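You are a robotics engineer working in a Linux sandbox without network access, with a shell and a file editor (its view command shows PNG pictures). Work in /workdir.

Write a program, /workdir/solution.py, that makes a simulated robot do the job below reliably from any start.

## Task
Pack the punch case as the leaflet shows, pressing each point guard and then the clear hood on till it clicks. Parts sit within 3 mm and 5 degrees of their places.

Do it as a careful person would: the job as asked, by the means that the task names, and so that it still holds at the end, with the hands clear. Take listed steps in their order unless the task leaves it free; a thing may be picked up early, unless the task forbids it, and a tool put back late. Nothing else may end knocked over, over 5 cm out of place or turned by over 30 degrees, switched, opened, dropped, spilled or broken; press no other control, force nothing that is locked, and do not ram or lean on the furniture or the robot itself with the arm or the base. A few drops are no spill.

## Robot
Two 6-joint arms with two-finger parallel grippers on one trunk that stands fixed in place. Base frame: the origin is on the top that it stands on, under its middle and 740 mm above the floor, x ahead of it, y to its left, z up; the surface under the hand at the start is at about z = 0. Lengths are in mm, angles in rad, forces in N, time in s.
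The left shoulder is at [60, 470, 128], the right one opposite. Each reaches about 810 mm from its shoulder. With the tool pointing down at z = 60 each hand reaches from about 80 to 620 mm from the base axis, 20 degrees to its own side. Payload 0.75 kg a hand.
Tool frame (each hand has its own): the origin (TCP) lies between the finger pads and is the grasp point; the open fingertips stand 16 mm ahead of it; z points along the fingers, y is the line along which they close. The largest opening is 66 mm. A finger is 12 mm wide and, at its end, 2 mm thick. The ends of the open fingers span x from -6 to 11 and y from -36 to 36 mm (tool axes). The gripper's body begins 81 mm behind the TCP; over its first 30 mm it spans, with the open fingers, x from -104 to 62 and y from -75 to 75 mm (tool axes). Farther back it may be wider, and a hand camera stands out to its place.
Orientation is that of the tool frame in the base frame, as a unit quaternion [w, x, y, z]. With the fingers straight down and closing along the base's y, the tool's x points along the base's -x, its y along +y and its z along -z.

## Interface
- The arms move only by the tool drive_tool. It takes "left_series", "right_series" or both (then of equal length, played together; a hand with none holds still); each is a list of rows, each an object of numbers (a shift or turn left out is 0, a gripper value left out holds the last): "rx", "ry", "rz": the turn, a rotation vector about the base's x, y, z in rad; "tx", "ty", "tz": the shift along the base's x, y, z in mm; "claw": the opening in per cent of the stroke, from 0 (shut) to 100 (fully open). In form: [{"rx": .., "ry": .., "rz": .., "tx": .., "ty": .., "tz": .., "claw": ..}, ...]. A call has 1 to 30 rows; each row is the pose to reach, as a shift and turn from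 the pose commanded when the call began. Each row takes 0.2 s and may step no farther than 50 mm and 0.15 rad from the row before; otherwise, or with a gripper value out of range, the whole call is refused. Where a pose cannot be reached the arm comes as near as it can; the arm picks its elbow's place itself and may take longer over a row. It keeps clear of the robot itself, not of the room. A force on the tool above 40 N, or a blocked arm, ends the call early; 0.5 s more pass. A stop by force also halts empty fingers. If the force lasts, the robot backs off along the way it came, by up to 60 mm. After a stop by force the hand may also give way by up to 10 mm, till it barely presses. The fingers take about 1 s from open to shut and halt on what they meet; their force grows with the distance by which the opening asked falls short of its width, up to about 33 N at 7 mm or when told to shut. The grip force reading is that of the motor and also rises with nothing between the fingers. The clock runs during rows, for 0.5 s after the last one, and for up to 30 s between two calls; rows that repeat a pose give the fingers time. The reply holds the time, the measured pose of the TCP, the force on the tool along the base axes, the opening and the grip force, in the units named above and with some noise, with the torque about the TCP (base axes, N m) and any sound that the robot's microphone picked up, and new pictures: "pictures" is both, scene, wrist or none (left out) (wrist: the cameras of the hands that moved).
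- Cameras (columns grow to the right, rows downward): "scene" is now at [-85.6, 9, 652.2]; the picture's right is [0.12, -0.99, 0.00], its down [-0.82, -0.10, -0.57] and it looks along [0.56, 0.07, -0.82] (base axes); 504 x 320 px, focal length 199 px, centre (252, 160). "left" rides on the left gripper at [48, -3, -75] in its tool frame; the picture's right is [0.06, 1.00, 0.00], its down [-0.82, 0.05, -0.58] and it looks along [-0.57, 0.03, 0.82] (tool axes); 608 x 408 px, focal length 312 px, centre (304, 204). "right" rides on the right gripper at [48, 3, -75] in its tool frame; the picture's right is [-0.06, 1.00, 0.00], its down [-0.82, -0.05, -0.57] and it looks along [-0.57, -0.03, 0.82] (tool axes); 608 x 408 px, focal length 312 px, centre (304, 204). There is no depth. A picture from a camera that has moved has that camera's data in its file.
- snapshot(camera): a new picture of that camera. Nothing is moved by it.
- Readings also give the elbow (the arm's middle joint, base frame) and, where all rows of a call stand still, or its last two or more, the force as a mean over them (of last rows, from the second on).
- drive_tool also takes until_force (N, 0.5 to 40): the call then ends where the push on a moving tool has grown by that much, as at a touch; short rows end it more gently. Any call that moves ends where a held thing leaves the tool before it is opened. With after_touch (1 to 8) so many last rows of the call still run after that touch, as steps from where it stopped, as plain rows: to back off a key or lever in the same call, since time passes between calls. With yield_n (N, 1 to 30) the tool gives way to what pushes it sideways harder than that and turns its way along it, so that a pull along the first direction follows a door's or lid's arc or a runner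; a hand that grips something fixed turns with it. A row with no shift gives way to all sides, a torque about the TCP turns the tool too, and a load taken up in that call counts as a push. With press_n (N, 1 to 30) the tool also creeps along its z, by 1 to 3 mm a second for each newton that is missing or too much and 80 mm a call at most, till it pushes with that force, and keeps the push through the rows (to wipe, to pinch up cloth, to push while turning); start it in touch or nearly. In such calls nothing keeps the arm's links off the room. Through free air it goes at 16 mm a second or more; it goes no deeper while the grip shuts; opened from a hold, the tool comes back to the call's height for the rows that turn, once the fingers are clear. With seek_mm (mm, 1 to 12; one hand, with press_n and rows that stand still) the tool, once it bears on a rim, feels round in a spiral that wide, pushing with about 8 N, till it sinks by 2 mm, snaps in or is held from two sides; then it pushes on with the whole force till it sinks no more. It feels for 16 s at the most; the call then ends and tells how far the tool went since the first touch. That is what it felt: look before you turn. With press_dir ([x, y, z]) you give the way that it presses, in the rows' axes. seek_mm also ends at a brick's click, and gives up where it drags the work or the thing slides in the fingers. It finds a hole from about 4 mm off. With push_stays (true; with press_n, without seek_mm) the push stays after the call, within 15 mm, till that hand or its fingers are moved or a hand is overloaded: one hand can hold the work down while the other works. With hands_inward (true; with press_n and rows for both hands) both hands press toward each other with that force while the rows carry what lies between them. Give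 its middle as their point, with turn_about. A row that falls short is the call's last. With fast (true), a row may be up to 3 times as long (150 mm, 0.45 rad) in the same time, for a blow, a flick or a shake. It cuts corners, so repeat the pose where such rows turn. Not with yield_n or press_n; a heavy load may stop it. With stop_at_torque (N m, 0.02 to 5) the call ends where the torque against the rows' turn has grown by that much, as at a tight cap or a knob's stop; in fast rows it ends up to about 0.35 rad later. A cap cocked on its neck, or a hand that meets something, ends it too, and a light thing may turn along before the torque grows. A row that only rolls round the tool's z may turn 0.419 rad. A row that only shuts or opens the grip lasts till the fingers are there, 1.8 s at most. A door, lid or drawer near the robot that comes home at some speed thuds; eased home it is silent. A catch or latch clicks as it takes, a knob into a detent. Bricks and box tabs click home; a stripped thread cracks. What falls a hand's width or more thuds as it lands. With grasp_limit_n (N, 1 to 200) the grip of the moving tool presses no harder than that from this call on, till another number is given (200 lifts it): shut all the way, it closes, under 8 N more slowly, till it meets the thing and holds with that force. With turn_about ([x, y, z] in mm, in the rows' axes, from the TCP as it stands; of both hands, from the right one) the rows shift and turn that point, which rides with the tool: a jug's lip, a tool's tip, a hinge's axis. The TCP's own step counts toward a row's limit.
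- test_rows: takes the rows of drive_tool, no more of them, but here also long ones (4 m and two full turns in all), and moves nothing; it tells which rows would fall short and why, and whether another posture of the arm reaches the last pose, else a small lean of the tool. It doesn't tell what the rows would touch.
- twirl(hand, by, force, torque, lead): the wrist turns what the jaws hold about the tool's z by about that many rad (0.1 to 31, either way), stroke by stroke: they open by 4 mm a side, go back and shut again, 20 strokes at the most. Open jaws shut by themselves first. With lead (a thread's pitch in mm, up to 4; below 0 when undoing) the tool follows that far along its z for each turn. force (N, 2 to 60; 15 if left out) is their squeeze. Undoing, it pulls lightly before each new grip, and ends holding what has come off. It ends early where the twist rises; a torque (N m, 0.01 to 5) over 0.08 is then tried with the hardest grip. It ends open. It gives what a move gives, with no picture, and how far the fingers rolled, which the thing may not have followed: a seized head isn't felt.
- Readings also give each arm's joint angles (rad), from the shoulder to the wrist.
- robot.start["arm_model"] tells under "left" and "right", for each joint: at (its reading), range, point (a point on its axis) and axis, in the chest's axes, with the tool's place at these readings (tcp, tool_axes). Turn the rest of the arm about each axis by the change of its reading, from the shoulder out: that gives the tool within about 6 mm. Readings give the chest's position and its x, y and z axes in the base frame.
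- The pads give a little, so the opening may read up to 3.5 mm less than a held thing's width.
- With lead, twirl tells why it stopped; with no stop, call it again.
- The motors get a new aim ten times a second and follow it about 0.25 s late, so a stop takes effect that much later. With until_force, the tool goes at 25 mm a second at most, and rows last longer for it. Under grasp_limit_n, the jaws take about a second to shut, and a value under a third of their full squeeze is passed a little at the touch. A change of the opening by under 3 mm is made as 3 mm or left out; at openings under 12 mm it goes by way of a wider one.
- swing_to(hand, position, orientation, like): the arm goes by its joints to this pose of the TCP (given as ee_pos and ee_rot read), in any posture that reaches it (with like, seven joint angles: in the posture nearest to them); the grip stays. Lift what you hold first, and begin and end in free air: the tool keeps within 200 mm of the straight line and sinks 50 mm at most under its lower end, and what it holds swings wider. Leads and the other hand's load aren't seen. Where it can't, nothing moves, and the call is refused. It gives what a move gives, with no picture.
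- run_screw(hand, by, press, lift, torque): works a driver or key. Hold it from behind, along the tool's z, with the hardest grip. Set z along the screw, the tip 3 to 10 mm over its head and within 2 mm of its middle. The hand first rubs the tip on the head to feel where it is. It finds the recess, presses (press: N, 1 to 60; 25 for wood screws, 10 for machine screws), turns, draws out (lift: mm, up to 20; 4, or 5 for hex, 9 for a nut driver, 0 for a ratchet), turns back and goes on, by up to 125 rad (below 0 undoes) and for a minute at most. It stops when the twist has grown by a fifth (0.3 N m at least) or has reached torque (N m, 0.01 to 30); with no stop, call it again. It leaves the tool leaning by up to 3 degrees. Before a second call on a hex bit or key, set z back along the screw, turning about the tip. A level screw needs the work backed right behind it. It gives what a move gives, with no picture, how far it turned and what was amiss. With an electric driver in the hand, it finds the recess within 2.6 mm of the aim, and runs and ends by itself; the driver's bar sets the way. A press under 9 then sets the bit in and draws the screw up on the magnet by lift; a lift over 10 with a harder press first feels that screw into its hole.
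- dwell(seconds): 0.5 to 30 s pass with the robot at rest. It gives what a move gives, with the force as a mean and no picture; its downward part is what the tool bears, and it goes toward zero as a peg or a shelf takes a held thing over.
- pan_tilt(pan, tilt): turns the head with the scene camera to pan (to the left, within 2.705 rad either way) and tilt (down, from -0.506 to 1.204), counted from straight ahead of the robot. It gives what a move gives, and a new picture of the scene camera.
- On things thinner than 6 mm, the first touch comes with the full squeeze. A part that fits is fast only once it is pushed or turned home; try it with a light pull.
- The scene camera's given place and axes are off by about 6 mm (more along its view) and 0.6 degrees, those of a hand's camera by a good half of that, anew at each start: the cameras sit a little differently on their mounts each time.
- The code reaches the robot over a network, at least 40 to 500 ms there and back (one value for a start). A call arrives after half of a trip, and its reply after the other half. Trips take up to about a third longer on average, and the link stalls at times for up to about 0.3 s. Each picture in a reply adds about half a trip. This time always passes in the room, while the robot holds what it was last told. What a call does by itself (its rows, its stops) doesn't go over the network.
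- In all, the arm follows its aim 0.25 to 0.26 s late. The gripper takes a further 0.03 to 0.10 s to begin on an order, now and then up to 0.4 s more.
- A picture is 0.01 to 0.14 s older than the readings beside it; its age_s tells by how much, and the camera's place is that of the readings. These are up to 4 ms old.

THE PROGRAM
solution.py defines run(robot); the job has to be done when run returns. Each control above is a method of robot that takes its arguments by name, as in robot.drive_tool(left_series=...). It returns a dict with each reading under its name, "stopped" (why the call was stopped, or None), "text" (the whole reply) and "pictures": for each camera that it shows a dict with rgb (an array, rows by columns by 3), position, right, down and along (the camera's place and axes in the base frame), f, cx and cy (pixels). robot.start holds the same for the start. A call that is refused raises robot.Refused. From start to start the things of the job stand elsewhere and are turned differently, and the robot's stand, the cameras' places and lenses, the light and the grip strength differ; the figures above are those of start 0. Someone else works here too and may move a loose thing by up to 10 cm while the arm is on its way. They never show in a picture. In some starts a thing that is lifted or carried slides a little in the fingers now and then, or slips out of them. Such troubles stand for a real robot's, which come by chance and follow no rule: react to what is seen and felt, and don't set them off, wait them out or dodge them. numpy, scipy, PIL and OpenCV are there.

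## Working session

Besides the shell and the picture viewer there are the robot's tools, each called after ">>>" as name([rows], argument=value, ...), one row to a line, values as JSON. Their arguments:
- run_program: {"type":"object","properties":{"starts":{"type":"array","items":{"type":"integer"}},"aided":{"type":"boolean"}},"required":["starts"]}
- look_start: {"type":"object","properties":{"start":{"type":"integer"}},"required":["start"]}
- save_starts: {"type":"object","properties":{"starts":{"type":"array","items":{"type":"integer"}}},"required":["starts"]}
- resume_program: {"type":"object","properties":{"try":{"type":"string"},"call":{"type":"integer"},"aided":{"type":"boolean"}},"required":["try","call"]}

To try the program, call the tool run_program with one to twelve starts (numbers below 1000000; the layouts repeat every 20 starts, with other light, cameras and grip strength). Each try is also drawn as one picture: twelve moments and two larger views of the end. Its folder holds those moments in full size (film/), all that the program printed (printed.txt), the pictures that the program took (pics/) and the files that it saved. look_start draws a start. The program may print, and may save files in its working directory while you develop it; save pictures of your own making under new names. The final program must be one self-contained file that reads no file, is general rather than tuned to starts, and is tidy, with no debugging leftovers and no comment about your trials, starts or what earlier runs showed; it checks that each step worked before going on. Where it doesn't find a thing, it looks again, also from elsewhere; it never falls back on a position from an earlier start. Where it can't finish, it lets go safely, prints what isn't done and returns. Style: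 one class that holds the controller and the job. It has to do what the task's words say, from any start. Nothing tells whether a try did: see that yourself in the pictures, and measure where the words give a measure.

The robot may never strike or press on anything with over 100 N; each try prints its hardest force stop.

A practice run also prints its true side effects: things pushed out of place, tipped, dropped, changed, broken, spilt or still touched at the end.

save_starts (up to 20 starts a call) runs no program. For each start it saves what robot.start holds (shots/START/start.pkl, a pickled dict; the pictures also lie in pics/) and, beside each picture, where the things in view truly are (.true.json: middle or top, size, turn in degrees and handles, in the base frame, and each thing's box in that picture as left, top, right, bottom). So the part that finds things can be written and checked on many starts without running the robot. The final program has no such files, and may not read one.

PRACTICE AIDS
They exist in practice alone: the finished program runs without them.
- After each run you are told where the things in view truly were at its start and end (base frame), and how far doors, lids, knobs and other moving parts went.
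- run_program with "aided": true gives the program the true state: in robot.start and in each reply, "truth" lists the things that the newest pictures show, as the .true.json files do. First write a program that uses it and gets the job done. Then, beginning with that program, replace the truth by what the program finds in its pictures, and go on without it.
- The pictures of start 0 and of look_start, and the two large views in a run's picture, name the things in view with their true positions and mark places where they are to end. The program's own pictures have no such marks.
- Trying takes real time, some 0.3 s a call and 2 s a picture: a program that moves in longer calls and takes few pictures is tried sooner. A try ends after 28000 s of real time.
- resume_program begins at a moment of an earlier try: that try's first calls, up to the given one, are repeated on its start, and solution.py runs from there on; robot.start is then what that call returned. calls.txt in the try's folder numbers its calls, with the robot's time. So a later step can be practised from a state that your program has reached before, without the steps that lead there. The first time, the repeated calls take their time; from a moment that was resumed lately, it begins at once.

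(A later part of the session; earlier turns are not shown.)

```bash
            pushes = np.array([self.push(arm, q, LEADING_TIP, way) for q, way in zip(path, inward)])
            aims.append((arm, self.leads(arm, path)[0] + forces[:, None] * pushes[[0, *range(len(rows)), -1, -1, -1]]))
        if not self.drive(aims):
            raise Stuck(self.trouble)
        return [self.fingertip(arm, LEADING_TIP) for arm in self.arms]

    def roll_hood(self, hood):
        """Takes the hood by its ends, between the fingertips of both hands, and rolls it."""
        plan, views = self.plan_roll(hood), list(hood.views)

        def by_ends(arm, row, out, up):
            return [pose[0] for pose in end_hold(arm.hand, row[None] + [0, 0, up, 0, 0], plan.lean, plan.tip_over, out)]

        for arm in self.arms:
            self.hover(arm, *by_ends(arm, hood_way(hood, plan.spot, 0)[0][0], 18, 55), opening=SPREAD, pictures="wrist")
            views.append(self.view_from(arm))
        if not self.still_there(hood, views[-2:]):
            raise Lost("the hood is not where it was")
        fit_pose(hood, views, rest_spread(hood), (2, 1.5), self.scenery(hood))
        legs = hood_way(hood, plan.spot, plan.roll)
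        first, last = legs[0][0], legs[-1][-1] - [0, 0, 2.5, 0, 0]
        for arm in self.arms:
            self.slide(arm, *by_ends(arm, first, 14, 2))
            self.settle(arm, *by_ends(arm, first, 7, 0), LEADING_TIP, 1.5, 1.5, 1.5 * DEG)
        self.both(plan, np.array([first] * 6), np.linspace(6, 0, 6)[:, None], (0, 0))
        tips = self.both(plan, np.array([first] * 8), 0, (0, SQUEEZE))
        for leg in legs[:-1]:
            if abs(norm(tips[0] - tips[1]) - 2 * HOOD.size[1]) > 7:
                self.both(plan, leg[[0] * 6], np.linspace(0, 16, 6)[:, None], (SQUEEZE / 2, 0))
                raise Lost("the hood is not between the hands")
            tips = self.both(plan, leg, 0, (SQUEEZE, SQUEEZE))
        last[2] -= np.mean(tips, 0)[2] - legs[-1][0, 2]
        self.both(plan, np.linspace(legs[-1][0], last, 6), 0, (SQUEEZE, SQUEEZE))
        self.both(plan, np.array([last] * 6), 0, (SQUEEZE, 0))
        self.both(plan, np.array([last] * 8), np.linspace(1, 18, 8)[:, None], (0, 0))
        hood.centre, hood.axes = legs[-1][-1, :3], rot_y(plan.roll) @ rot_z(-first[3]) @ hood.axes
        hood.facing = lies(hood)
        for arm in self.arms:
            self.slide(arm, *by_ends(arm, last, 18, 55))
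EOF
cat > ../src/t_job.py <<'EOF'

    # ------------------------------------------------------------ the job

    def next_part(self, kind):
        """The loose part of this kind that is best taken, looked at closely."""
        def ease(part):
            return max(-20, *(some.worth.max() for some in self.choices(part, part))) + 20 * part.support

        looked = []
        while True:
            parts = [part for part in self.loose if part.kind is kind]
            doubtful = [part for part in self.loose if kind in PUNCHES and part.kind in PUNCHES
                        and not any(part is other for other in looked)]
            if not parts and not doubtful:
                raise Lost(f"no {kind.name} is to be seen")
            part = max(parts, key=ease) if parts else min(doubtful, key=lambda part: part.support)
            self.inspect(part)
            looked.append(part)
            if part.kind is kind:
                return part

    def make_room(self, thing, slot):
        """Moves the neighbour out of the way that keeps the hands from a thing."""
        near = [other for other in [self.hood, *self.loose] if other and other is not thing]
        near.sort(key=lambda other: gap_to(solids_of(other)[0], thing.centre))
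        other = next((other for other in near[:3] if self.plan(thing, slot, other)), near[0] if near else None)
        if other is None:
            raise Stuck(f"no way to take the {thing.kind.name}")
        if other is self.hood:
            self.upright_hood()
        else:
            self.inspect(other)
        here, moves = self.choices(other, other), []
        for place in self.resting_places(other):
            move = best_move(here, self.choices(other, place))
            if move and norm(place.centre - thing.centre) > 130:
                moves.append((move.worth + 0.2 * min(self.elbow_room(other, place), 120), move, place))
        if not moves:
            raise Stuck(f"no way to move the {other.kind.name} aside")
        _, move, place = max(moves, key=lambda row: row[0])
        self.take(other, move)
        self.set_down(move.arm, place)

    def elbow_room(self, thing, place):
        """How far the thing would be, at this place, from the case and the other loose parts."""
        solid = solids_of(new_thing(thing.kind, place.centre, place.axes))[0]
        return gap_to(solid, np.vstack([HOLES, *(part.centre for part in self.loose if part is not thing)])).min()

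    def check(self, index):
        """Looks at a slot from two sides and returns the thing in it."""
        slot, views = SLOTS[index], []
        for _ in range(4):
            self.look_round(self.packed.get(index) or new_thing(slot.kind, slot.centre, slot.axes), views)
            if len(views) > 1 and self.find_in(index, views):
                return self.packed[index]
        raise Lost(f"the {slot.kind.name} is not in its place")

    def fill(self, index):
        """Gets a slot's part into it, by way of other places where it can't go there at once."""
        slot, clicks = SLOTS[index], self.clicks
        for _ in range(6):
            if index in self.packed:
                break
            thing = self.upright_hood() if index == LAST else self.next_part(slot.kind)
            move = self.plan(thing, slot)
            if not move:
                self.make_room(thing, slot)
                continue
            self.take(thing, move)
            if move.to is not slot:
                self.set_down(move.arm, move.to)
                continue
            clicks = self.clicks
            self.insert(move.arm, slot)
            self.loose = [other for other in self.loose if other is not thing]
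            self.packed[index], self.hood = thing, None if index == LAST else self.hood
        for attempt in range(3):
            proud = (self.check(index).centre - slot.centre)[2]
            clicked = self.clicks > clicks or (attempt > 0 and proud < 0.2)
            if proud < 2 and (clicked or not slot.snaps):
                return self.done.add(index)
            if attempt < 2:
                self.press(self.packed[index], 31 if slot.snaps else 11)
        raise Stuck(f"the {slot.kind.name} does not go home")

    def come_clear(self, arm):
        """Backs a hand out of whatever it was doing, and puts down what it still holds."""
        if arm.held and arm.opening < 3:
            arm.held = None
        if not arm.held:
            self.grip(arm, arm.opening + GAPE)
        if self.room(arm, arm.q)[0] < 20:
            self.rise(arm, 45 + (SLOTS[LAST].free if arm.held and arm.held.kind is HOOD else 0))
        if arm.held:
            self.set_down(arm)

    def let_down(self, arm):
        """Lowers what the hand holds where it is, till something bears it, and lets go."""
        for _ in range(40):
            before = self.fingertip(arm)[2]
            self.lower(arm, 8)
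            if self.fingertip(arm)[2] > before - 4:
                break
        self.let_go(arm)

    def recover(self):
        """Frees both hands after a setback."""
        for arm in sorted(self.arms, key=lambda arm: bool(arm.held)):
            for step in (self.come_clear, self.come_clear, self.let_down):
                try:
                    step(arm) if arm.held or step == self.come_clear else None
                    break
                except self.troubles as trouble:
                    print(f"while freeing the {arm.hand} hand: {trouble}")

    def pack(self):
        """Fills the slots in the leaflet's order. After a setback it frees the hands and looks anew."""
        known = False
        while len(self.done) < len(SLOTS) and self.setbacks <= PATIENCE:
            try:
                if not self.world.origin.any():
                    self.find_world()
                if not known:
                    self.take_stock()
                known = True
                self.fill(min(set(range(len(SLOTS))) - self.done))
                self.setbacks = 0
            except self.troubles as trouble:
                print(f"setback: {trouble}")
                self.setbacks, known = self.setbacks + 1, False
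                self.recover()
        for arm in self.arms:
            try:
                self.park(arm)
            except self.troubles as trouble:
                print(f"the {arm.hand} arm stays where it is: {trouble}")
        missing = [slot.kind.name for index, slot in enumerate(SLOTS) if index not in self.done]
        print("not done: " + ", ".join(missing) if missing else "the case is packed")
EOF
cat > ../src/z_run.py <<'EOF'


def run(robot):
    Packer(robot).pack()
EOF
python3 - <<'EOF'
from sub import *
sub('src/m_motion.py','SAFE_HEIGHT = 110.0\n','SAFE_HEIGHT, PATIENCE = 110.0, 6\n')
sub('src/m_motion.py','''        self.robot = robot
''','''        self.robot, self.troubles = robot, (Stuck, robot.Refused, np.linalg.LinAlgError, ValueError)
''')
between('dev/harness.py','def _sink(','def _in(','''def _sink(s, r, arm, place, heights):
    t = s.in_hand(arm); say('sunk', t.centre - place.centre, 'tilt %.1f' % tilt(t.axes), s.reply[arm.hand + '_ft_force'])
wrap('sink', _sink)
''')
sub('dev/harness.py','def _stock(s, r, count):','def _stock(s, r):')
sub('dev/harness.py','def say_move(s, m, part, goal):','def say_move(s, m, part, goal, *w):')
sub('dev/harness.py',"in ('press', 'sink') or sys._getframe(3).f_code.co_name == 'slide' and sys._getframe(4).f_code.co_name == 'sink':","== 'press':")
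open('/workdir/dev/harness.py','a').write('''
wrap('inspect_hood', lambda s, r: say('hood', r.centre, r.axes[:, 2], 'yaw %.1f sup %.2f' % (np.degrees(lengthwise(r)), r.support)))
wrap('closed_on_top', lambda s, r, h: say('closed', r))
wrap('plan_roll', lambda s, r, h: say('ROLL w%.0f' % r.worth, r.spot, np.degrees([r.roll, r.lean, r.tip_over])))
wrap('both', lambda s, r, plan, rows, out, f: say('both', f, rows[-1], *r, 'gap %.1f' % norm(r[0] - r[1]), s.reply['left_ft_force'], s.reply['right_ft_force']))
wrap('touch', lambda s, r, point, d: say('touch', point, d, s.fingertip(r)))
def _fill(s, index):
    say('=== slot', index); Packer.fill(s, index)
Dev.fill = _fill
def _recover(s):
    say('SETBACK', traceback.format_exc().strip().split('\\n')[-1], [f.name for f in traceback.extract_tb(sys.exc_info()[2]) if f.name not in ('f', '_fill')][1:]); Packer.recover(s)
Dev.recover = _recover
def print(*a):
    say('PRINT', *a); builtins.print(*a)
''')
open('/workdir/dev/x_all.py','w').write('def experiment(p):\n    p.pack()\n')
EOF
cd .. && ./build.sh x_all; cat dev/t21.py
```

```text
2281 solution.py
from ov import *
import os
def world_of(run):
    R=load(run); p=Packer.__new__(Packer); p.random=np.random.default_rng(0); p.world=R.world; p.arms=R.arms; p.packed={}; p.loose=[]; p.leaflet=p.hood=None; p.views=R.shots
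    for a in p.arms: a.q=PARKED.copy(); a.held=None
    f=f'/workdir/v/{run}.pkl'; kinds=PUNCHES+GUARDS+[CANISTER,HOOD,LEAFLET]
    if not os.path.exists(f):
        p.leaflet=find_leaflet(p.views); p.hood=find_hood(p.views,p.leaflet); L=find_parts(p.views,p.scenery())
        pickle.dump([(t.kind.name,t.centre,t.axes,t.support) for t in [p.leaflet,p.hood]+L],open(f,'wb'))
    T=[]
    for n,c,a,s in pickle.load(open(f,'rb')):
        T.append(new_thing([k for k in kinds if k.name==n][0],c,a)); T[-1].support=s
    p.leaflet,p.hood,p.loose=T[0],T[1],[t for t in T[2:] if t.support>.5]
    return p,R
def lean(m): return np.degrees(np.arctan2(m.hold.axes[0,2],-m.hold.axes[2,2]))
if __name__=='__main__':
  for run in sys.argv[1:]:
    p,R=world_of(run); print(run,'foot',p.world.origin,'hood',p.hood.centre)
    for k,s in enumerate(SLOTS):
        c=[t for t in p.loose if t.kind is s.kind]
        if not c: print(' missing',s.kind.name); continue
        part=c[0]; flat=abs(part.axes[2,2])<.9; out=''
        for flip in ((0,1) if flat and part.kind in GUARDS else (0,)):
            if flip: part.axes=part.axes@rot_y(np.pi)
            t=time.time(); m=p.plan(part,s)
            out+=' | %s %.1fs'%(m and '%s w%.0f l%.0f d%.0f %s'%(m.arm.hand[0],m.worth,lean(m),(m.hold.centre+part.kind.grip_at*m.hold.axes[:,2])[2],'direct' if m.to is s else 'via %s %s'%(m.to.centre.astype(int),np.round(m.to.axes[:,2],1))),time.time()-t)
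        if flat or not m or m.worth<20: print('  ',k,part.kind.name[:8],part.centre.astype(int),np.round(part.axes[:,2],1),out)
        p.loose=[t for t in p.loose if t is not part]; p.packed[k]=new_thing(s.kind,s.centre,s.axes)
```

```bash
cd /workdir; ls; wc -l src/*; ls dev; ls runs | tail -30
```

```text
__pycache__
build.sh
dev
pics
runs
shots
solution.py
src
start0
tr.sh
truth.txt
v
    17 src/a_head.py
   234 src/b_geom.py
   280 src/c_view.py
   117 src/d_room.py
    33 src/e_colour.py
   266 src/f_things.py
   184 src/g_find.py
   102 src/h_grasp.py
   242 src/m_motion.py
   109 src/n_look.py
    94 src/o_stock.py
   262 src/p_hands.py
   106 src/r_hood.py
   138 src/t_job.py
     4 src/z_run.py
  2188 total
base0.py
carve.py
e1.py
e2.py
e3.py
e4.py
e5.py
e6.py
e7.py
geo0.py
geo1.py
geo2.py
geo3.py
geo4.py
geo5.py
geo6.py
harness.py
kin.py
kin0.py
lg.py
mont.py
off.py
ov.py
plot.py
sub.py
t1.py
t10.py
t11.py
t12.py
t13.py
t14.py
t15.py
t16.py
t17.py
t18.py
t19.py
t2.py
t20.py
t21.py
t22.py
t23.py
t24.py
t25.py
t26.py
t27.py
t28.py
t29.py
t3.py
t30.py
t31.py
t32.py
t33.py
t34.py
t35.py
t36.py
t37.py
t38.py
t39.py
t4.py
t40.py
t41.py
t42.py
t43.py
t44.py
t5.py
t6.py
t7.py
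t8.py
t9.py
trk.py
trk2.py
trk3.py
x_all.py
x_close.py
x_guard.py
x_probe.py
x_punch.py
x_survey.py
011_start11
011_start13
011_start14
011_start18
011_start3
011_start8
012_start15
012_start3
012_start8
012_start9
013_start1
013_start15
013_start8
014_start0
014_start1
014_start11
014_start15
014_start9
015_start0
015_start1
015_start11
015_start15
015_start9
016_start0
016_start1
016_start11
016_start12
016_start7
017_start0
017_start3
```

```bash
cd /workdir; cat src/a_head.py src/b_geom.py src/c_view.py src/d_room.py
```

```text
"""Packs the punch case: six punches, six point guards, the canister, then the clear hood.

Lengths are in mm. The world frame lies on the table under the middle of the case's foot,
x away from the robot, y along the row of holes, z up. Both arms are calibrated against the
board and the foot from their own pictures, and every part is measured again just before it
is taken, while it is held, and after it is let go.
"""
from types import SimpleNamespace as Bag

import cv2
import numpy as np
from scipy.spatial.transform import Rotation

HANDS = ("left", "right")
UP = np.array([0.0, 0.0, 1.0])
DEG = np.pi / 180


# ---------------------------------------------------------------- geometry

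def norm(v):
    return np.linalg.norm(v, axis=-1)


def unit(v):
    v = np.asarray(v, float)
    return v / np.maximum(norm(v)[..., None], 1e-12)


def cross(a, b):
    a, b = np.asarray(a), np.asarray(b)
    return np.stack([a[..., 1] * b[..., 2] - a[..., 2] * b[..., 1],
                     a[..., 2] * b[..., 0] - a[..., 0] * b[..., 2],
                     a[..., 0] * b[..., 1] - a[..., 1] * b[..., 0]], -1)


def turn(vector):
    """Rotation matrices of rotation vectors."""
    vector = np.asarray(vector, float)
    skew = cross(np.eye(3), unit(vector)[..., None, :])
    size = norm(vector)[..., None, None]
    return np.eye(3) + np.sin(size) * skew + (1 - np.cos(size)) * skew @ skew


def turn_of(matrix):
    return Rotation.from_matrix(matrix).as_rotvec()


def back(matrix):
    return np.swapaxes(matrix, -1, -2)


def apply(matrix, vector):
    return (matrix @ np.asarray(vector, float)[..., None])[..., 0]


def angle(a, b):
    return np.arccos(np.clip((unit(a) * unit(b)).sum(-1), -1, 1))


def spin(a, i, j):
    """Rotations by a that take base axis i towards base axis j."""
    matrix = np.zeros(np.shape(a) + (3, 3))
    matrix[..., 3 - i - j, 3 - i - j] = 1
    matrix[..., i, i] = matrix[..., j, j] = np.cos(a)
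    matrix[..., j, i], matrix[..., i, j] = np.sin(a), -np.sin(a)
    return matrix


def rot_x(a):
    return spin(a, 1, 2)


def rot_y(a):
    return spin(a, 2, 0)


def rot_z(a):
    return spin(a, 0, 1)


def heading(a):
    return rot_z(a)[..., 0]


def tool_axes(yaw, lean=0.0):
    """Tool pointing down, its camera behind it as seen along yaw; lean tips it towards yaw."""
    return rot_z(yaw) @ np.diag([-1.0, 1.0, -1.0]) @ rot_y(-np.asarray(lean))


def align(a, b):
    """The shortest rotation that takes direction a to direction b."""
    return turn(unit(cross(a, b)) * angle(a, b)[..., None])


def frame_of(axis):
    """Axes whose z is the given direction; y is level unless z is about upright."""
    y = unit(cross(np.where(np.abs(axis[..., 2:]) < 0.95, UP, [-1.0, 0, 0]), axis))
    return np.stack([cross(y, axis), y, axis], -1)


def grid(*values):
    """All combinations of the values, as one flat array for each."""
    return [v.ravel() for v in np.meshgrid(*values, indexing="ij")]


# ---------------------------------------------------------------- the arms

SIDE = {"left": -1.0, "right": 1.0}
# The elbow stays well bent: in a straight arm the joints' friction reads as a large force.
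JOINT_LOW = np.array([-0.15, -1.7, 0.82, -2.9, 0.3, -2.95])
JOINT_HIGH = np.array([2.9, 1.15, 2.9, 2.9, 2.12, 2.95])
UPPER_ARM = np.array([59.55, 0.0, 300.0])
FOREARM, HAND_LENGTH = 300.0, 199.8
STROKE = 66.0
# What a calibration holds: joint offsets, turn and shift of the shoulder, and of the camera.
CALIBRATION_SPREAD = np.r_[np.array([1.2, 1, 1, 3, 2, 3]) * DEG, [0.5 * DEG] * 3, 12, 12, 3,
                           [0.35 * DEG] * 3, 3, 3, 3]


def shoulder(hand):
    return np.array([60.0, -470.0 * SIDE[hand], 128.0])


def forward(hand, q):
    """The arm in the base frame at these readings: tool, elbow, wrist and the joints' lines."""
    s, q = SIDE[hand], np.moveaxis(q, -1, 0)
    waist = rot_z(s * q[0])
    upper = waist @ rot_y(q[1])
    fore = upper @ rot_y(q[2])
    rolled = fore @ rot_z(s * q[3])
    axes = rolled @ rot_y(q[4]) @ rot_z(s * q[5])
    elbow = shoulder(hand) + upper @ UPPER_ARM
    wrist = elbow + FOREARM * fore[..., 2]
    lines = [s * waist[..., 2], waist[..., 1], waist[..., 1], s * fore[..., 2], rolled[..., 1], s * axes[..., 2]]
    return Bag(tcp=wrist + HAND_LENGTH * axes[..., 2], axes=axes, elbow=elbow, wrist=wrist,
               lines=np.stack(lines, -2))


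def jacobian(hand, q):
    a, top = forward(hand, q), shoulder(hand)
    return np.vstack([cross(a.lines, a.tcp - [top, top, a.elbow, a.wrist, a.wrist, a.wrist]).T, a.lines.T])


def inverse(hand, tcp, axes):
    """Joint angles with the elbow up and the wrist bent forward; NaN out of reach."""
    s = SIDE[hand]
    w = tcp - HAND_LENGTH * axes[..., 2] - shoulder(hand)
    upper, kink = norm(UPPER_ARM), np.arctan2(UPPER_ARM[0], UPPER_ARM[2])
    c = (norm(w) ** 2 - upper ** 2 - FOREARM ** 2) / (2 * upper * FOREARM)
    bend, waist = np.arccos(np.where(np.abs(c) < 1, c, np.nan)), np.arctan2(w[..., 1], w[..., 0])
    lift = (np.arctan2(norm(w[..., :2]), w[..., 2]) - kink
            - np.arctan2(FOREARM * np.sin(bend), upper + FOREARM * c))
    m = back(rot_z(waist) @ rot_y(lift + bend + kink)) @ axes
    return np.stack([s * waist, lift, bend + kink, s * np.arctan2(m[..., 1, 2], m[..., 0, 2]),
                     np.arccos(np.clip(m[..., 2, 2], -1, 1)), s * np.arctan2(m[..., 2, 1], -m[..., 2, 0])], -1)


def joint_room(q):
    """How far the joints are from the ends of their working range; negative beyond."""
    return np.nan_to_num(np.minimum(q - JOINT_LOW, JOINT_HIGH - q).min(-1), nan=-9)


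def read_joints(hand, reply):
    """The joint angles, sharpened by the finer reading of the tool's pose."""
    q = np.delete(np.array(reply[hand + "_joint angles"], float), 2)
    w, x, y, z = reply[hand + "_ee_rot"]
    a = forward(hand, q)
    miss = np.r_[reply[hand + "_ee_pos"] - a.tcp, turn_of(Rotation.from_quat([x, y, z, w]).as_matrix() @ a.axes.T)]
    weight = 1 / np.array([0.08] * 3 + [0.0007] * 3)
    j = jacobian(hand, q) * weight[:, None]
    return q + np.linalg.solve(j.T @ j + np.eye(6) / 0.0006 ** 2, j.T @ (miss * weight))


def true_arm(arm, q, fit=None):
    """Where tool, elbow and wrist truly are in the world when the joints read q."""
    fit = arm.fit if fit is None else fit
    a, top = forward(arm.hand, q + fit[:6]), shoulder(arm.hand)
    axes, origin = arm.world.axes.T @ turn(fit[6:9]), (top + fit[9:12] - arm.world.origin) @ arm.world.axes
    tcp, elbow, wrist = (origin + (p - top) @ axes.T for p in (a.tcp, a.elbow, a.wrist))
    return Bag(tcp=tcp, axes=axes @ a.axes, elbow=elbow, wrist=wrist, shoulder=origin)


def true_camera(arm, q, fit=None):
    fit = arm.fit if fit is None else fit
    a = true_arm(arm, q, fit)
    return a.tcp + a.axes @ (arm.lens_at + fit[15:18]), a.axes @ arm.lens_axes @ turn(fit[12:15])


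def joints_for(arm, tcp, axes):
    """The readings at which the tool truly has this pose in the world; NaN out of reach."""
    tip, top = turn(arm.fit[6:9]), shoulder(arm.hand)
    in_base = tcp @ arm.world.axes.T + arm.world.origin
    return inverse(arm.hand, top + (in_base - top - arm.fit[9:12]) @ tip, tip.T @ arm.world.axes @ axes) - arm.fit[:6]


def camera_slope(arm, q):
    """How the camera's turn and place change with each number of the calibration."""
    at, axes = true_camera(arm, q)
    slope = np.zeros((6, 18))
    for k, step in enumerate(CALIBRATION_SPREAD * 1e-3):
        at2, axes2 = true_camera(arm, q, arm.fit + np.eye(18)[k] * step)
        m = axes2 @ axes.T
        slope[:, k] = np.r_[m[2, 1], m[0, 2], m[1, 0], at2 - at] / step
    return slope


# How far a moving joint trails its aim, the least step it can make, and how its landing scatters.
FRICTION = np.array([2.3, 13.5, 7.0, 2.2, 3.2, 2.5]) * 1e-3
LEAST_STEP = np.array([4.5, 0.0, 0.0, 4.5, 4.5, 4.5]) * 1e-3
SCATTER = np.array([1.5, 0.7, 0.7, 1.5, 1.5, 2.0]) * 1e-3
STIFFNESS = np.array([43, 265, 227, 10.4, 37, 10.4]) * 1e3
# How far each joint gives under the weight of the bracket, the hand, the forearm and the upper arm.
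GIVE = np.array([[0, 0, 0, 0], [0, 1.5, 13, 20], [0, 1.5, 5, 0],
                 [-1, 8, 0, 0], [-1, 6.5, 0, 0], [-8, 0, 0, 0]]) * 1e-3


def droop(hand, q):
    """How far the aims must lie from the joints to carry the links."""
    a = forward(hand, q)
    levers = np.stack([a.axes[..., 0], a.axes[..., 2], unit(a.wrist - a.elbow), unit(a.elbow - shoulder(hand))], -2)
    return (a.lines @ back(cross(levers, UP)) * GIVE).sum(-1)


def paced(hand, start, end, step=38.0):
    """Rows on the straight line between two sets of joint angles, easing in and out."""
    share = np.linspace(0, 1, 25)
    a = forward(hand, start + (end - start) * share[:, None])
    rows = np.maximum(norm(np.diff(a.tcp, axis=0)) / step, norm(turn_of(a.axes[1:] @ back(a.axes[:-1]))) / 0.095)
    rows = np.r_[0, np.cumsum(np.maximum(rows, np.abs(end - start).max() / 24 / 0.12) + 1e-9)]
    count = int(np.ceil(rows[-1])) + 3
    speed = np.minimum(np.minimum(np.arange(count) + 1, count - np.arange(count)), 4)
    return start + (end - start) * np.interp(np.cumsum(speed) / speed.sum() * rows[-1], rows, share)[:, None]


def best_nudge(slope, miss, scatter):
    """The joint steps that are likely to leave the least of a miss, moving only the joints worth it."""
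    best = (np.inf, None)
    for code in range(1, 64):
        free, steps = (code >> np.arange(6)) & 1 > 0, np.zeros(6)
        cost = (norm(slope.T * scatter[:, None])[free] ** 2).sum()
        for _ in range(2):
            some = slope[:, free]
            steps[free] = np.linalg.solve(some.T @ some + 100 * np.eye(free.sum()),
                                          some.T @ (miss - slope[:, ~free] @ steps[~free]))
            short = free & (np.abs(steps) < LEAST_STEP)
            steps[short] = np.copysign(LEAST_STEP, steps)[short]
            free = free & ~short
        best = min(best, (cost + norm(miss - slope @ steps) ** 2, steps), key=lambda pair: pair[0])
    return best[1]


# ---------------------------------------------------------------- pictures

def project(view, points):
    local = (np.asarray(points, float) - view.at) @ view.axes
    return local[..., :2] / np.maximum(local[..., 2:], 1e-3) * view.f + view.centre


def depth(view, points):
    return (np.asarray(points, float) - view.at) @ view.axes[:, 2]


def ray(view, pixel):
    flat = (np.asarray(pixel, float) - view.centre) / view.f
    return np.concatenate([flat, np.ones(flat.shape[:-1] + (1,))], -1) @ view.axes.T


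def on_level(view, pixel, z):
    way = ray(view, pixel)
    return view.at + way * (z - view.at[2]) / np.minimum(way[..., 2:], -1e-3)


def sample(image, pixels):
    """The image's values at pixels of any shape."""
    flat = np.asarray(pixels, np.float32).reshape(-1, 2)
    rows = -(-len(flat) // 1024)
    if rows == 0:
        return np.zeros(pixels.shape[:-1] + image.shape[2:], image.dtype)
    grid = np.zeros((rows * 1024, 2), np.float32)
    grid[:len(flat)] = np.clip(flat, -9, 9999)
    out = cv2.remap(image, grid.reshape(rows, 1024, 2), None, cv2.INTER_LINEAR)
    return out.reshape((-1,) + image.shape[2:])[:len(flat)].reshape(pixels.shape[:-1] + image.shape[2:])


def in_sight(view, pixels):
    """True where pixels lie in the picture and not behind the hand's own fingers."""
    return sample(view.clear, pixels) > 250


def visible(view, points, blockers=()):
    """True where the picture shows these points, as far as the robot and the blockers go."""
    seen = in_sight(view, project(view, points)) & (depth(view, points) > 20)
    for solid in (*view.blockers, *blockers):
        seen &= ~hides(solid, view.at, points)
    return seen


def new_view(picture):
    rgb = cv2.GaussianBlur(picture["rgb"].astype(np.float32) / 255, (0, 0), 0.7)
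    clear = np.pad(np.full(np.subtract(rgb.shape[:2], 2), 255, np.uint8), 1)
    return Bag(rgb=rgb, clear=clear, blockers=[], f=picture["f"], at=np.array(picture["position"], float),
               centre=np.array([picture["cx"], picture["cy"]]) - 0.5,
               axes=Rotation.from_matrix(np.c_[picture["right"], picture["down"], picture["along"]]).as_matrix())


def finger_mask(arm, opening):
    """The part of a hand's picture that its own fingers leave clear."""
    lens = Bag(at=arm.lens_at + arm.fit[15:18], axes=arm.lens_axes @ turn(arm.fit[12:15]),
               f=arm.lens.f, centre=arm.lens.centre)
    fingers = np.zeros_like(arm.lens.clear)
    for side in (-1, 1):
        corners = np.array([[(x, side * (opening / 2 + y), z) for x in (x0, x1) for y in (inner, outer)]
                            for z, x0, x1, inner, outer in FINGER])
        for pair in zip(corners, corners[1:]):
            cv2.fillConvexPoly(fingers, cv2.convexHull(np.int32(project(lens, np.vstack(pair)))), 255)
    size = 2 * int(4 + 6 * np.sqrt(arm.spread.diagonal()[15:].max())) + 1
    return arm.lens.clear & ~cv2.dilate(fingers, cv2.getStructuringElement(cv2.MORPH_ELLIPSE, (size, size)))


def normals_in(view, points, tangents):
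    """Pixels of points on edges, and the unit normals of those edges in the picture."""
    pixels = project(view, points)
    way = unit(project(view, points + 0.1 * tangents) - pixels)
    return pixels, np.stack([way[:, 1], -way[:, 0]], 1)


def peaks(response, offsets):
    """For each row the place and height of its highest peak; height 0 if it is at an end."""
    rows, k = np.arange(len(response)), response[:, 1:-1].argmax(1) + 1
    a, b, c = response[rows, k - 1], response[rows, k], response[rows, k + 1]
    fine = np.clip(0.5 * (a - c) / np.minimum(a - 2 * b + c, -1e-9), -0.5, 0.5)
    return offsets[k] + fine * (offsets[1] - offsets[0]), np.where((b >= a) & (b >= c), b, 0)


# ---------------------------------------------------------------- the board and the foot

BOARD_TOP, FOOT_TOP = 12.0, 42.0
HOLES = np.array([[0.0, 87.0 - 29.0 * k, FOOT_TOP] for k in range(7)])
RING_RADII, RING_WIDTH = (9.6, 9.6, 11.1, 11.1, 12.6, 12.6, 13.6), 2.8
RING, CREAM, BLUE = range(3)


def fixed_edges():
    """Points on the rings, and on the edges of stops, rack and board with the brighter side to the left.

    The outward direction is that of the upright face under an edge; zero where there is none.
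    """
    rows = []
    for hole, radius in zip(HOLES, RING_RADII):
        for a in np.arange(30) * np.pi / 15:
            rows.append([*(hole + radius * heading(a)), *heading(a + np.pi / 2), 0, 0, 0, RING])

    def rectangle(x0, x1, y0, y1, z, kind, counts):
        corners = np.array([(x0, y0, z), (x1, y0, z), (x1, y1, z), (x0, y1, z)], float)
        for a, b, count in zip(corners, np.roll(corners, -1, 0), counts):
            for t in (np.arange(count) + 0.5) / max(count, 1):
                rows.append([*(a + (b - a) * t), *unit(b - a), *cross(unit(b - a), UP), kind])

    rectangle(-109.72, 149.72, -289.72, 289.72, 11.0, BLUE, (26, 58, 26, 58))
    rectangle(-44.1, 44.1, 138.8, 271.2, 21.45, CREAM, (12, 20, 12, 20))
    rectangle(-37.5, 37.5, -66, 66, 16.45, CREAM, (0, 16, 0, 16))
< truncated lines 363-364 >
...rray(rows)
    return rows[:, :3], rows[:, 3:6], rows[:, 6:9], rows[:, 9].astype(int)


FIXED_EDGES = fixed_edges()


def ring_mask(view):
    """Where the picture shows the foot's rings, whose edges are easily taken for those of a part."""
    mask, around = np.zeros_like(view.clear), heading(np.arange(24) * np.pi / 12)
    for hole, radius in zip(HOLES, RING_RADII):
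        if depth(view, hole) > 40:
            rims = [np.int32(8 * project(view, hole + (radius + way * RING_WIDTH / 2) * around)) for way in (-1, 1)]
            cv2.fillPoly(mask, rims, 255, shift=3)
    return cv2.dilate(mask, np.ones((3, 3)))


def edge_shades(rgb):
    """Three shades in which rings, cream and the blue board are brighter than what is round them."""
    r, g, b = np.moveaxis(rgb, -1, 0)
    return np.stack([np.maximum(np.maximum(r, g), b), r, 2 * (b - r) / (r + g + b + 0.15)], -1)


def edges_in(view, margin=0):
    points, tangents, outward, kinds = FIXED_EDGES
    face_shows = ((view.at - points) * outward).sum(1) > 0
    pixels = project(view, points)
    keep = (depth(view, points) > 25) & (np.abs(pixels - view.centre) < view.centre + margin).all(1)
    for solid in view.blockers:
        keep &= ~hides(solid, view.at, points)
    return points[keep], tangents[keep], kinds[keep], face_shows[keep]


def rough_turn(view, reach):
    """Turns the camera, by up to reach, to where the fixed edges meet most of the picture's."""
    points, tangents, kinds, _ = edges_in(view, 30)
    points = points + (kinds == RING)[:, None] * cross(tangents, UP) * RING_WIDTH / 2
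    normals = normals_in(view, points, tangents)[1]
    shades = edge_shades(view.rgb)
    soft = cv2.GaussianBlur(shades, (0, 0), 3.0 * view.f / 312)
    soft[..., RING] = cv2.GaussianBlur(shades[..., RING], (0, 0), 1.5 * view.f / 312)
    slopes = np.stack([cv2.Sobel(soft, -1, 1, 0), cv2.Sobel(soft, -1, 0, 1)], -1) * (view.clear > 250)[..., None, None]
    steps = np.arange(-reach, reach + 1e-6, 0.5 * DEG)
    turns = np.array([(a, b, c) for a in steps for b in steps for c in steps[len(steps) // 2 % 2::2]])
    tries = view.axes @ Rotation.from_rotvec(turns).as_matrix()
    scores = []
    for some in np.array_split(tries, len(tries) // 500 + 1):
        local = (points - view.at) @ some
        pixels = np.rint(local[..., :2] / local[..., 2:] * view.f + view.centre).astype(int)
        inside = ((pixels >= 0) & (pixels < view.clear.shape[::-1])).all(-1)
        pixels *= inside[..., None]
        meets = (slopes[pixels[..., 1], pixels[..., 0], kinds] * normals).sum(-1) * inside
        scores.append(np.clip(meets, -0.25, 0.25).sum(1))
    view.axes = tries[np.concatenate(scores).argmax()]


def locate_camera(view, spread, reaches):
    """Fits the view's pose to the fixed edges, given the covariance of its turn and place.

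    Returns the information that the picture holds on the pose, its pull away from the fitted
    pose, and the counts of edge points that agree and that were looked for.
    """
    at0, axes0, prior = view.at, view.axes, np.linalg.inv(spread)
    info, pull, agree, sought = np.zeros((6, 6)), np.zeros(6), 0, 0
    for reach in reaches:
        points, tangents, kinds, face_shows = edges_in(view)
        keep = ~face_shows | (reach > 3)
        points, tangents, kinds = points[keep], tangents[keep], kinds[keep]
        pixels, normals = normals_in(view, points, tangents)
        offsets = np.arange(-reach - 1, reach + 1.01, 0.5)
        lines = pixels[:, None] + normals[:, None] * offsets[:, None]
        seen = in_sight(view, lines).all(1)
        if seen.sum() < 8:
            break
        ring = kinds == RING
        rim = project(view, points + cross(tangents, UP) * RING_WIDTH / 2) - pixels
        rim = (ring * np.maximum(np.abs((rim * normals).sum(1)), 1.3))[:, None, None] * normals[:, None]
        rise, fall = (edge_shades(sample(view.rgb, lines + way * rim))[np.arange(len(kinds)), :, kinds] for way in (-1, 1))
        shades = rise - ring[:, None] * fall
        shift, height = peaks(shades[:, 2:] - shades[:, :-2], offsets[1:-1])
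        good = seen & (height > 0.02)
        points, normals, found = points[good], normals[good], (pixels + normals * shift[:, None])[good]
        for _ in range(3):
            miss = ((found - project(view, points)) * normals).sum(1)
            arm, z = points - view.at, depth(view, points)[:, None]
            flat = (project(view, points) - view.centre) / view.f
            grad = view.f / z * (np.c_[normals, -(normals * flat).sum(1)] @ view.axes.T)
            slope = np.c_[cross(grad, arm), -grad]
            weight = 1 / (1 + (miss / (0.25 * reach)) ** 2) / max(1.0, 0.5 * reach) ** 2
            info, pull = slope.T * weight @ slope, slope.T * weight @ miss
            away = np.r_[turn_of(view.axes @ axes0.T), view.at - at0]
            step = np.linalg.solve(info + prior, pull - prior @ away)
            view.axes, view.at = turn(step[:3]) @ view.axes, view.at + step[3:]
            pull = pull - info @ step
        agree, sought = int((np.abs(miss) < 0.8).sum()), int(seen.sum())
    return info, pull, agree, sought


def locate_world(view):
    """The world frame in the base frame, from a picture of the scene camera; None if not found."""
    x, y = np.arange(-160, 700, 4.0), np.arange(-600, 600, 4.0)
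    points = np.stack(grid(x, y, [BOARD_TOP]), -1).reshape(len(x), len(y), 3)
    blue = np.clip(edge_shades(sample(view.rgb, project(view, points)))[..., BLUE] / 0.2, -1, 1)
    u, v = np.arange(-240, 241, 4.0), np.arange(-360, 361, 4.0)
    around = np.stack(grid(u, v, [BOARD_TOP + 2]), -1).reshape(len(u), len(v), 3)
    best = (0.25, None, None)
    for yaw in np.arange(-30, 31, 1.5) * DEG:
        local = around @ rot_z(yaw)
        outside = gap_to(BOARD, local - 3 * UP)
        covered = np.minimum(gap_to(RACK, local), gap_to(BLOCK, local)) < 2
        pattern = np.where((outside < 0) & ~covered, 1.0, -1.0) * ((np.abs(outside) < 30) | covered)
        pattern[(gap_to(BOARD, local * [1, 1, 0] + 6 * UP) < 0) & (pattern == 0)] = 0.3
        match = cv2.matchTemplate(blue, pattern.astype(np.float32), cv2.TM_CCORR) / np.abs(pattern).sum()
        i, j = np.unravel_index(match.argmax(), match.shape)
        best = max(best, (match[i, j], np.array([x[i] - u[0], y[j] - v[0], 0]), yaw), key=lambda row: row[0])
    _, origin, yaw = best
    if origin is None:
        return None
    seen = Bag(**{**vars(view), "at": (view.at - origin) @ rot_z(yaw), "axes": rot_z(-yaw) @ view.axes})
    spread = np.diag(np.r_[0.6 * DEG, 0.6 * DEG, 2 * DEG, 15, 15, 8] ** 2)
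    agree, sought = locate_camera(seen, spread, (5, 4, 3, 2, 1.5))[2:]
    if agree < 60:
        return None
    to_base = view.axes @ seen.axes.T
    origin = view.at - to_base @ seen.at
    return Bag(origin=origin * [1, 1, 0], axes=rot_z(np.arctan2(to_base[1, 0], to_base[0, 0])))


PICTURE_JITTER = np.diag(np.r_[[0.0006] * 3, [0.15] * 3] ** 2)


def sight_of(arm, view):
    """Locates a hand's picture in the world. Returns what that tells of the arm, or None."""
    slope = camera_slope(arm, view.q)
    spread = slope @ arm.spread @ slope.T + PICTURE_JITTER
    doubt = np.sqrt(np.trace(spread[:3, :3]) + np.trace(spread[3:, 3:]) / 250 ** 2)
    at, axes = true_camera(arm, view.q)
    rough, found = doubt > 0.8 * DEG, []
    for shift in [(0, 0, 0), (1, 1, 0), (-1, 1, 0), (-1, -1, 0), (1, -1, 0)][:5 if rough else 1]:
        view.at, view.axes = at + shift * np.sqrt(spread.diagonal()[3:]), axes
        if rough:
            rough_turn(view, np.ceil(min(3 * doubt, 8 * DEG) / DEG) * DEG)
        reaches = (12, 10, 8, 6, 4, 3, 2, 1.5)[0 if rough else 3 if doubt > 0.3 * DEG else 5:]
        found.append((*locate_camera(view, spread, reaches), view.at, view.axes))
        if found[-1][2] > 0.92 * found[-1][3]:
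            break
    info, pull, agree, sought, view.at, view.axes = max(found, key=lambda result: result[2])
    view.agreement = (agree, sought)
    if agree < (120 if rough else 20) or agree < (0.72 if rough else 0.55) * sought:
        view.at, view.axes = at, axes
        return None
    soften = np.linalg.inv(np.eye(6) + info @ PICTURE_JITTER)
    return Bag(q=view.q, slope=slope, info=soften @ info, pull=soften @ pull, at=view.at, axes=view.axes)


def recalibrate(arm):
    """Fits the arm's calibration to all its located pictures; those that disagree count less."""
    q, slopes, infos, pulls, places, axes = (np.array([getattr(sight, name) for sight in arm.sights])
                                             for name in ("q", "slope", "info", "pull", "at", "axes"))
    for attempt in range(4):
        at, fitted = true_camera(arm, q)
        miss = np.c_[turn_of(axes @ back(fitted)), places - at]
        weights = 1 / (1 + (attempt > 0) * (apply(infos, miss) * miss).sum(1) / 30)
        arm.spread = np.linalg.inv(np.diag(CALIBRATION_SPREAD ** -2.0)
                                   + np.tensordot(weights, back(slopes) @ infos @ slopes, 1))
        pull = weights @ apply(back(slopes), pulls + apply(infos, miss))
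        arm.fit = arm.fit + arm.spread @ (pull - arm.fit / CALIBRATION_SPREAD ** 2)


# ---------------------------------------------------------------- what the arms may hit

def box(centre, half, axes=np.eye(3)):
    return Bag(centre=np.array(centre, float), half=np.array(half, float), axes=axes)


def rod(start, end, radius):
    start, end = np.array(start, float), np.array(end, float)
    return box((start + end) / 2, [radius, norm(end - start) / 2], frame_of(unit(end - start)))


def gap_to(solid, points):
    """Distance of points from a box or a rod; negative inside."""
    local = np.abs((points - solid.centre) @ solid.axes)
    if len(solid.half) == 2:
        local = np.stack([np.hypot(local[..., 0], local[..., 1]), local[..., 2]], -1)
    out = local - solid.half
    return norm(np.maximum(out, 0)) + np.minimum(out.max(-1), 0)


def hides(solid, eye, points):
    """True where the solid stands between the eye and the points."""
    half = solid.half if len(solid.half) == 3 else solid.half[[0, 0, 1]] * [0.9, 0.9, 1]
    start, way = (eye - solid.centre) @ solid.axes, (points - eye) @ solid.axes + 1e-9
    near, far = (-np.sign(way) * half - start) / way, (np.sign(way) * half - start) / way
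    return np.maximum(near.max(-1), 0) < np.minimum(far.min(-1), 1 - 1.5 / norm(way))


TABLE = box([0, 0, -50], [1000, 1000, 50])
BOARD = box([20, 0, 6], [130, 290, 6])
RACK = box([0, 205, 17], [44, 66, 5])
BLOCK = box([0, 0, 27], [21.5, 102.5, 15])
BACK_OF_TABLE = box([260, 0, 125], [20, 320, 156], rot_y(30 * DEG))
FLOORS = [TABLE, BOARD]
FIXTURES = FLOORS + [RACK, BLOCK, box([0, 0, 16], [29, 110, 4]),
                     box([0, 0, 14], [37.5, 67, 2.5]), box([0, 0, 14], [17.5, 118.5, 2.5])]


def off_floor(solids):
    return [solid for solid in solids if not any(solid is floor for floor in FLOORS)]


def standing_on_base(world, rods):
    return [rod((a - world.origin) @ world.axes, (b - world.origin) @ world.axes, r) for a, b, r in rods]


def pedestals(*tiers):
    return [([x, y, 0], [x, y, height], radius) for x, y, _ in map(shoulder, HANDS) for height, radius in tiers]


def robot_stand(world):
    """The camera's mast and the arms' feet."""
    return standing_on_base(world, [([0, 0, 0], [0, 0, 110], 50), ([0, 0, 110], [-85, 0, 650], 36),
                                    *pedestals((22, 105), (170, 66))])


def out_of_bounds(world):
    """Where no hand goes: round the arms' feet, and towards the wall and the table's ends."""
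    return standing_on_base(world, pedestals((22, 120), (120, 112))) + [
        box([470, 0, 0], [100, 1000, 1000]), box([270, 820, 0], [250, 200, 1000]), box([0, -820, 0], [1000, 200, 130])]


# Sections of a finger in tool axes: z, its span in x, and its span in y beyond the pad's face.
FINGER = np.array([[15, -1, 9, 0, 2], [8, -3, 10, 0.5, 5], [0, -6, 11, 1.3, 8], [-10, -10, 13, 2.5, 13],
                   [-20, -14, 15, 4, 18], [-31, -18, 18, 5, 22], [-43, -23, 25, 6, 26],
                   [-54, -26, 28, 7, 28], [-66, -20, 20, 7, 29]])
# Balls (x, y, z, radius) that cover the rail, the camera, the bracket and the wrist.
GRIPPER = np.array([[x, y, -86, 17] for x in (-9, 9) for y in (-64, -38, -13, 13, 38, 64)]
                   + [[50, 0, -82, 14], [30, 0, -88, 9], [-28, 0, -100, 20], [-58, 0, -128, 22]]
                   + [[-92, y, z, 24] for y in (-8, 8) for z in (-116, -136)]
                   + [[-5, 0, -118, 30], [0, 0, -160, 36], [0, 0, -200, 42]], float)


def finger_balls(opening):
    z, x0, x1, inner, outer = FINGER.T
    radius, y = (outer - inner) / 2, (opening + inner + outer) / 2
    return np.vstack([np.c_[x, side * y, z, radius] for side in (-1, 1)
                      for x in (x0 + 0.7 * radius, (x0 + x1) / 2, x1 - 0.7 * radius)])


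def arm_balls(pose, tool_balls):
    """Centres and radii of the balls on the tool and along the forearm."""
    on_tool = pose.tcp[..., None, :] + tool_balls[:, :3] @ back(pose.axes)
    steps = np.linspace(0, 0.85, 6)[:, None]
    on_forearm = pose.elbow[..., None, :] + steps * (pose.wrist - pose.elbow)[..., None, :]
    return np.concatenate([on_tool, on_forearm], -2), np.r_[tool_balls[:, 3], 50, [38] * 5]


def arm_solids(pose, opening):
    """The whole arm as a few boxes and rods."""
    blocks = [([0, 0, -86], [22, 78, 13]), ([40, 0, -83], [22, 9, 10]), ([-57, 0, -126], [58, 25, 31])]
    for side in (-1, 1):
        blocks += [([x, side * (opening / 2 + y), z], half) for x, y, z, half in
                   ((3, 5, 7, [9, 4.5, 9.5]), (0, 11, -16, [17, 10, 14]), (1, 17, -52, [27, 13, 22]))]
    solids = [box(pose.tcp + pose.axes @ at, half, pose.axes) for at, half in blocks]
    beyond = 35 * unit(pose.wrist - pose.elbow)
    return solids + [rod(pose.tcp - 98 * pose.axes[:, 2], pose.wrist, 36),
                     rod(pose.elbow - beyond, pose.wrist + beyond, 42), rod(pose.shoulder, pose.elbow, 55)]


def clearance(pose, tool_balls, solids, enough=40.0):
    """For each pose the arm's least distance from the solids and from its own forearm."""
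    centres, radii = arm_balls(pose, tool_balls)
    least = np.full(centres.shape[:-2], enough)
    middle, span = pose.tcp - 90 * pose.axes[..., 2], (norm(tool_balls[:, :3] + 90 * UP) + tool_balls[:, 3]).max()
    for solid in solids:
        near = gap_to(solid, middle) < span + enough
        near |= (gap_to(solid, centres[..., -6:, :]) < 50 + enough).any(-1)
        if near.any():
            least[near] = np.minimum(least[near], (gap_to(solid, centres[near]) - radii).min(-1))
    forearm = unit(pose.elbow - pose.wrist)[..., None, :]
    lumps = pose.tcp[..., None, :] + GRIPPER[:-3, :3] @ back(pose.axes) - pose.wrist[..., None, :]
    off_forearm = norm(lumps - forearm * np.maximum((lumps * forearm).sum(-1, keepdims=True), 0))
    own = (off_forearm - GRIPPER[:-3, 3] - 30).min(-1)
    return np.where(own < 0, np.minimum(least, own), least)
```

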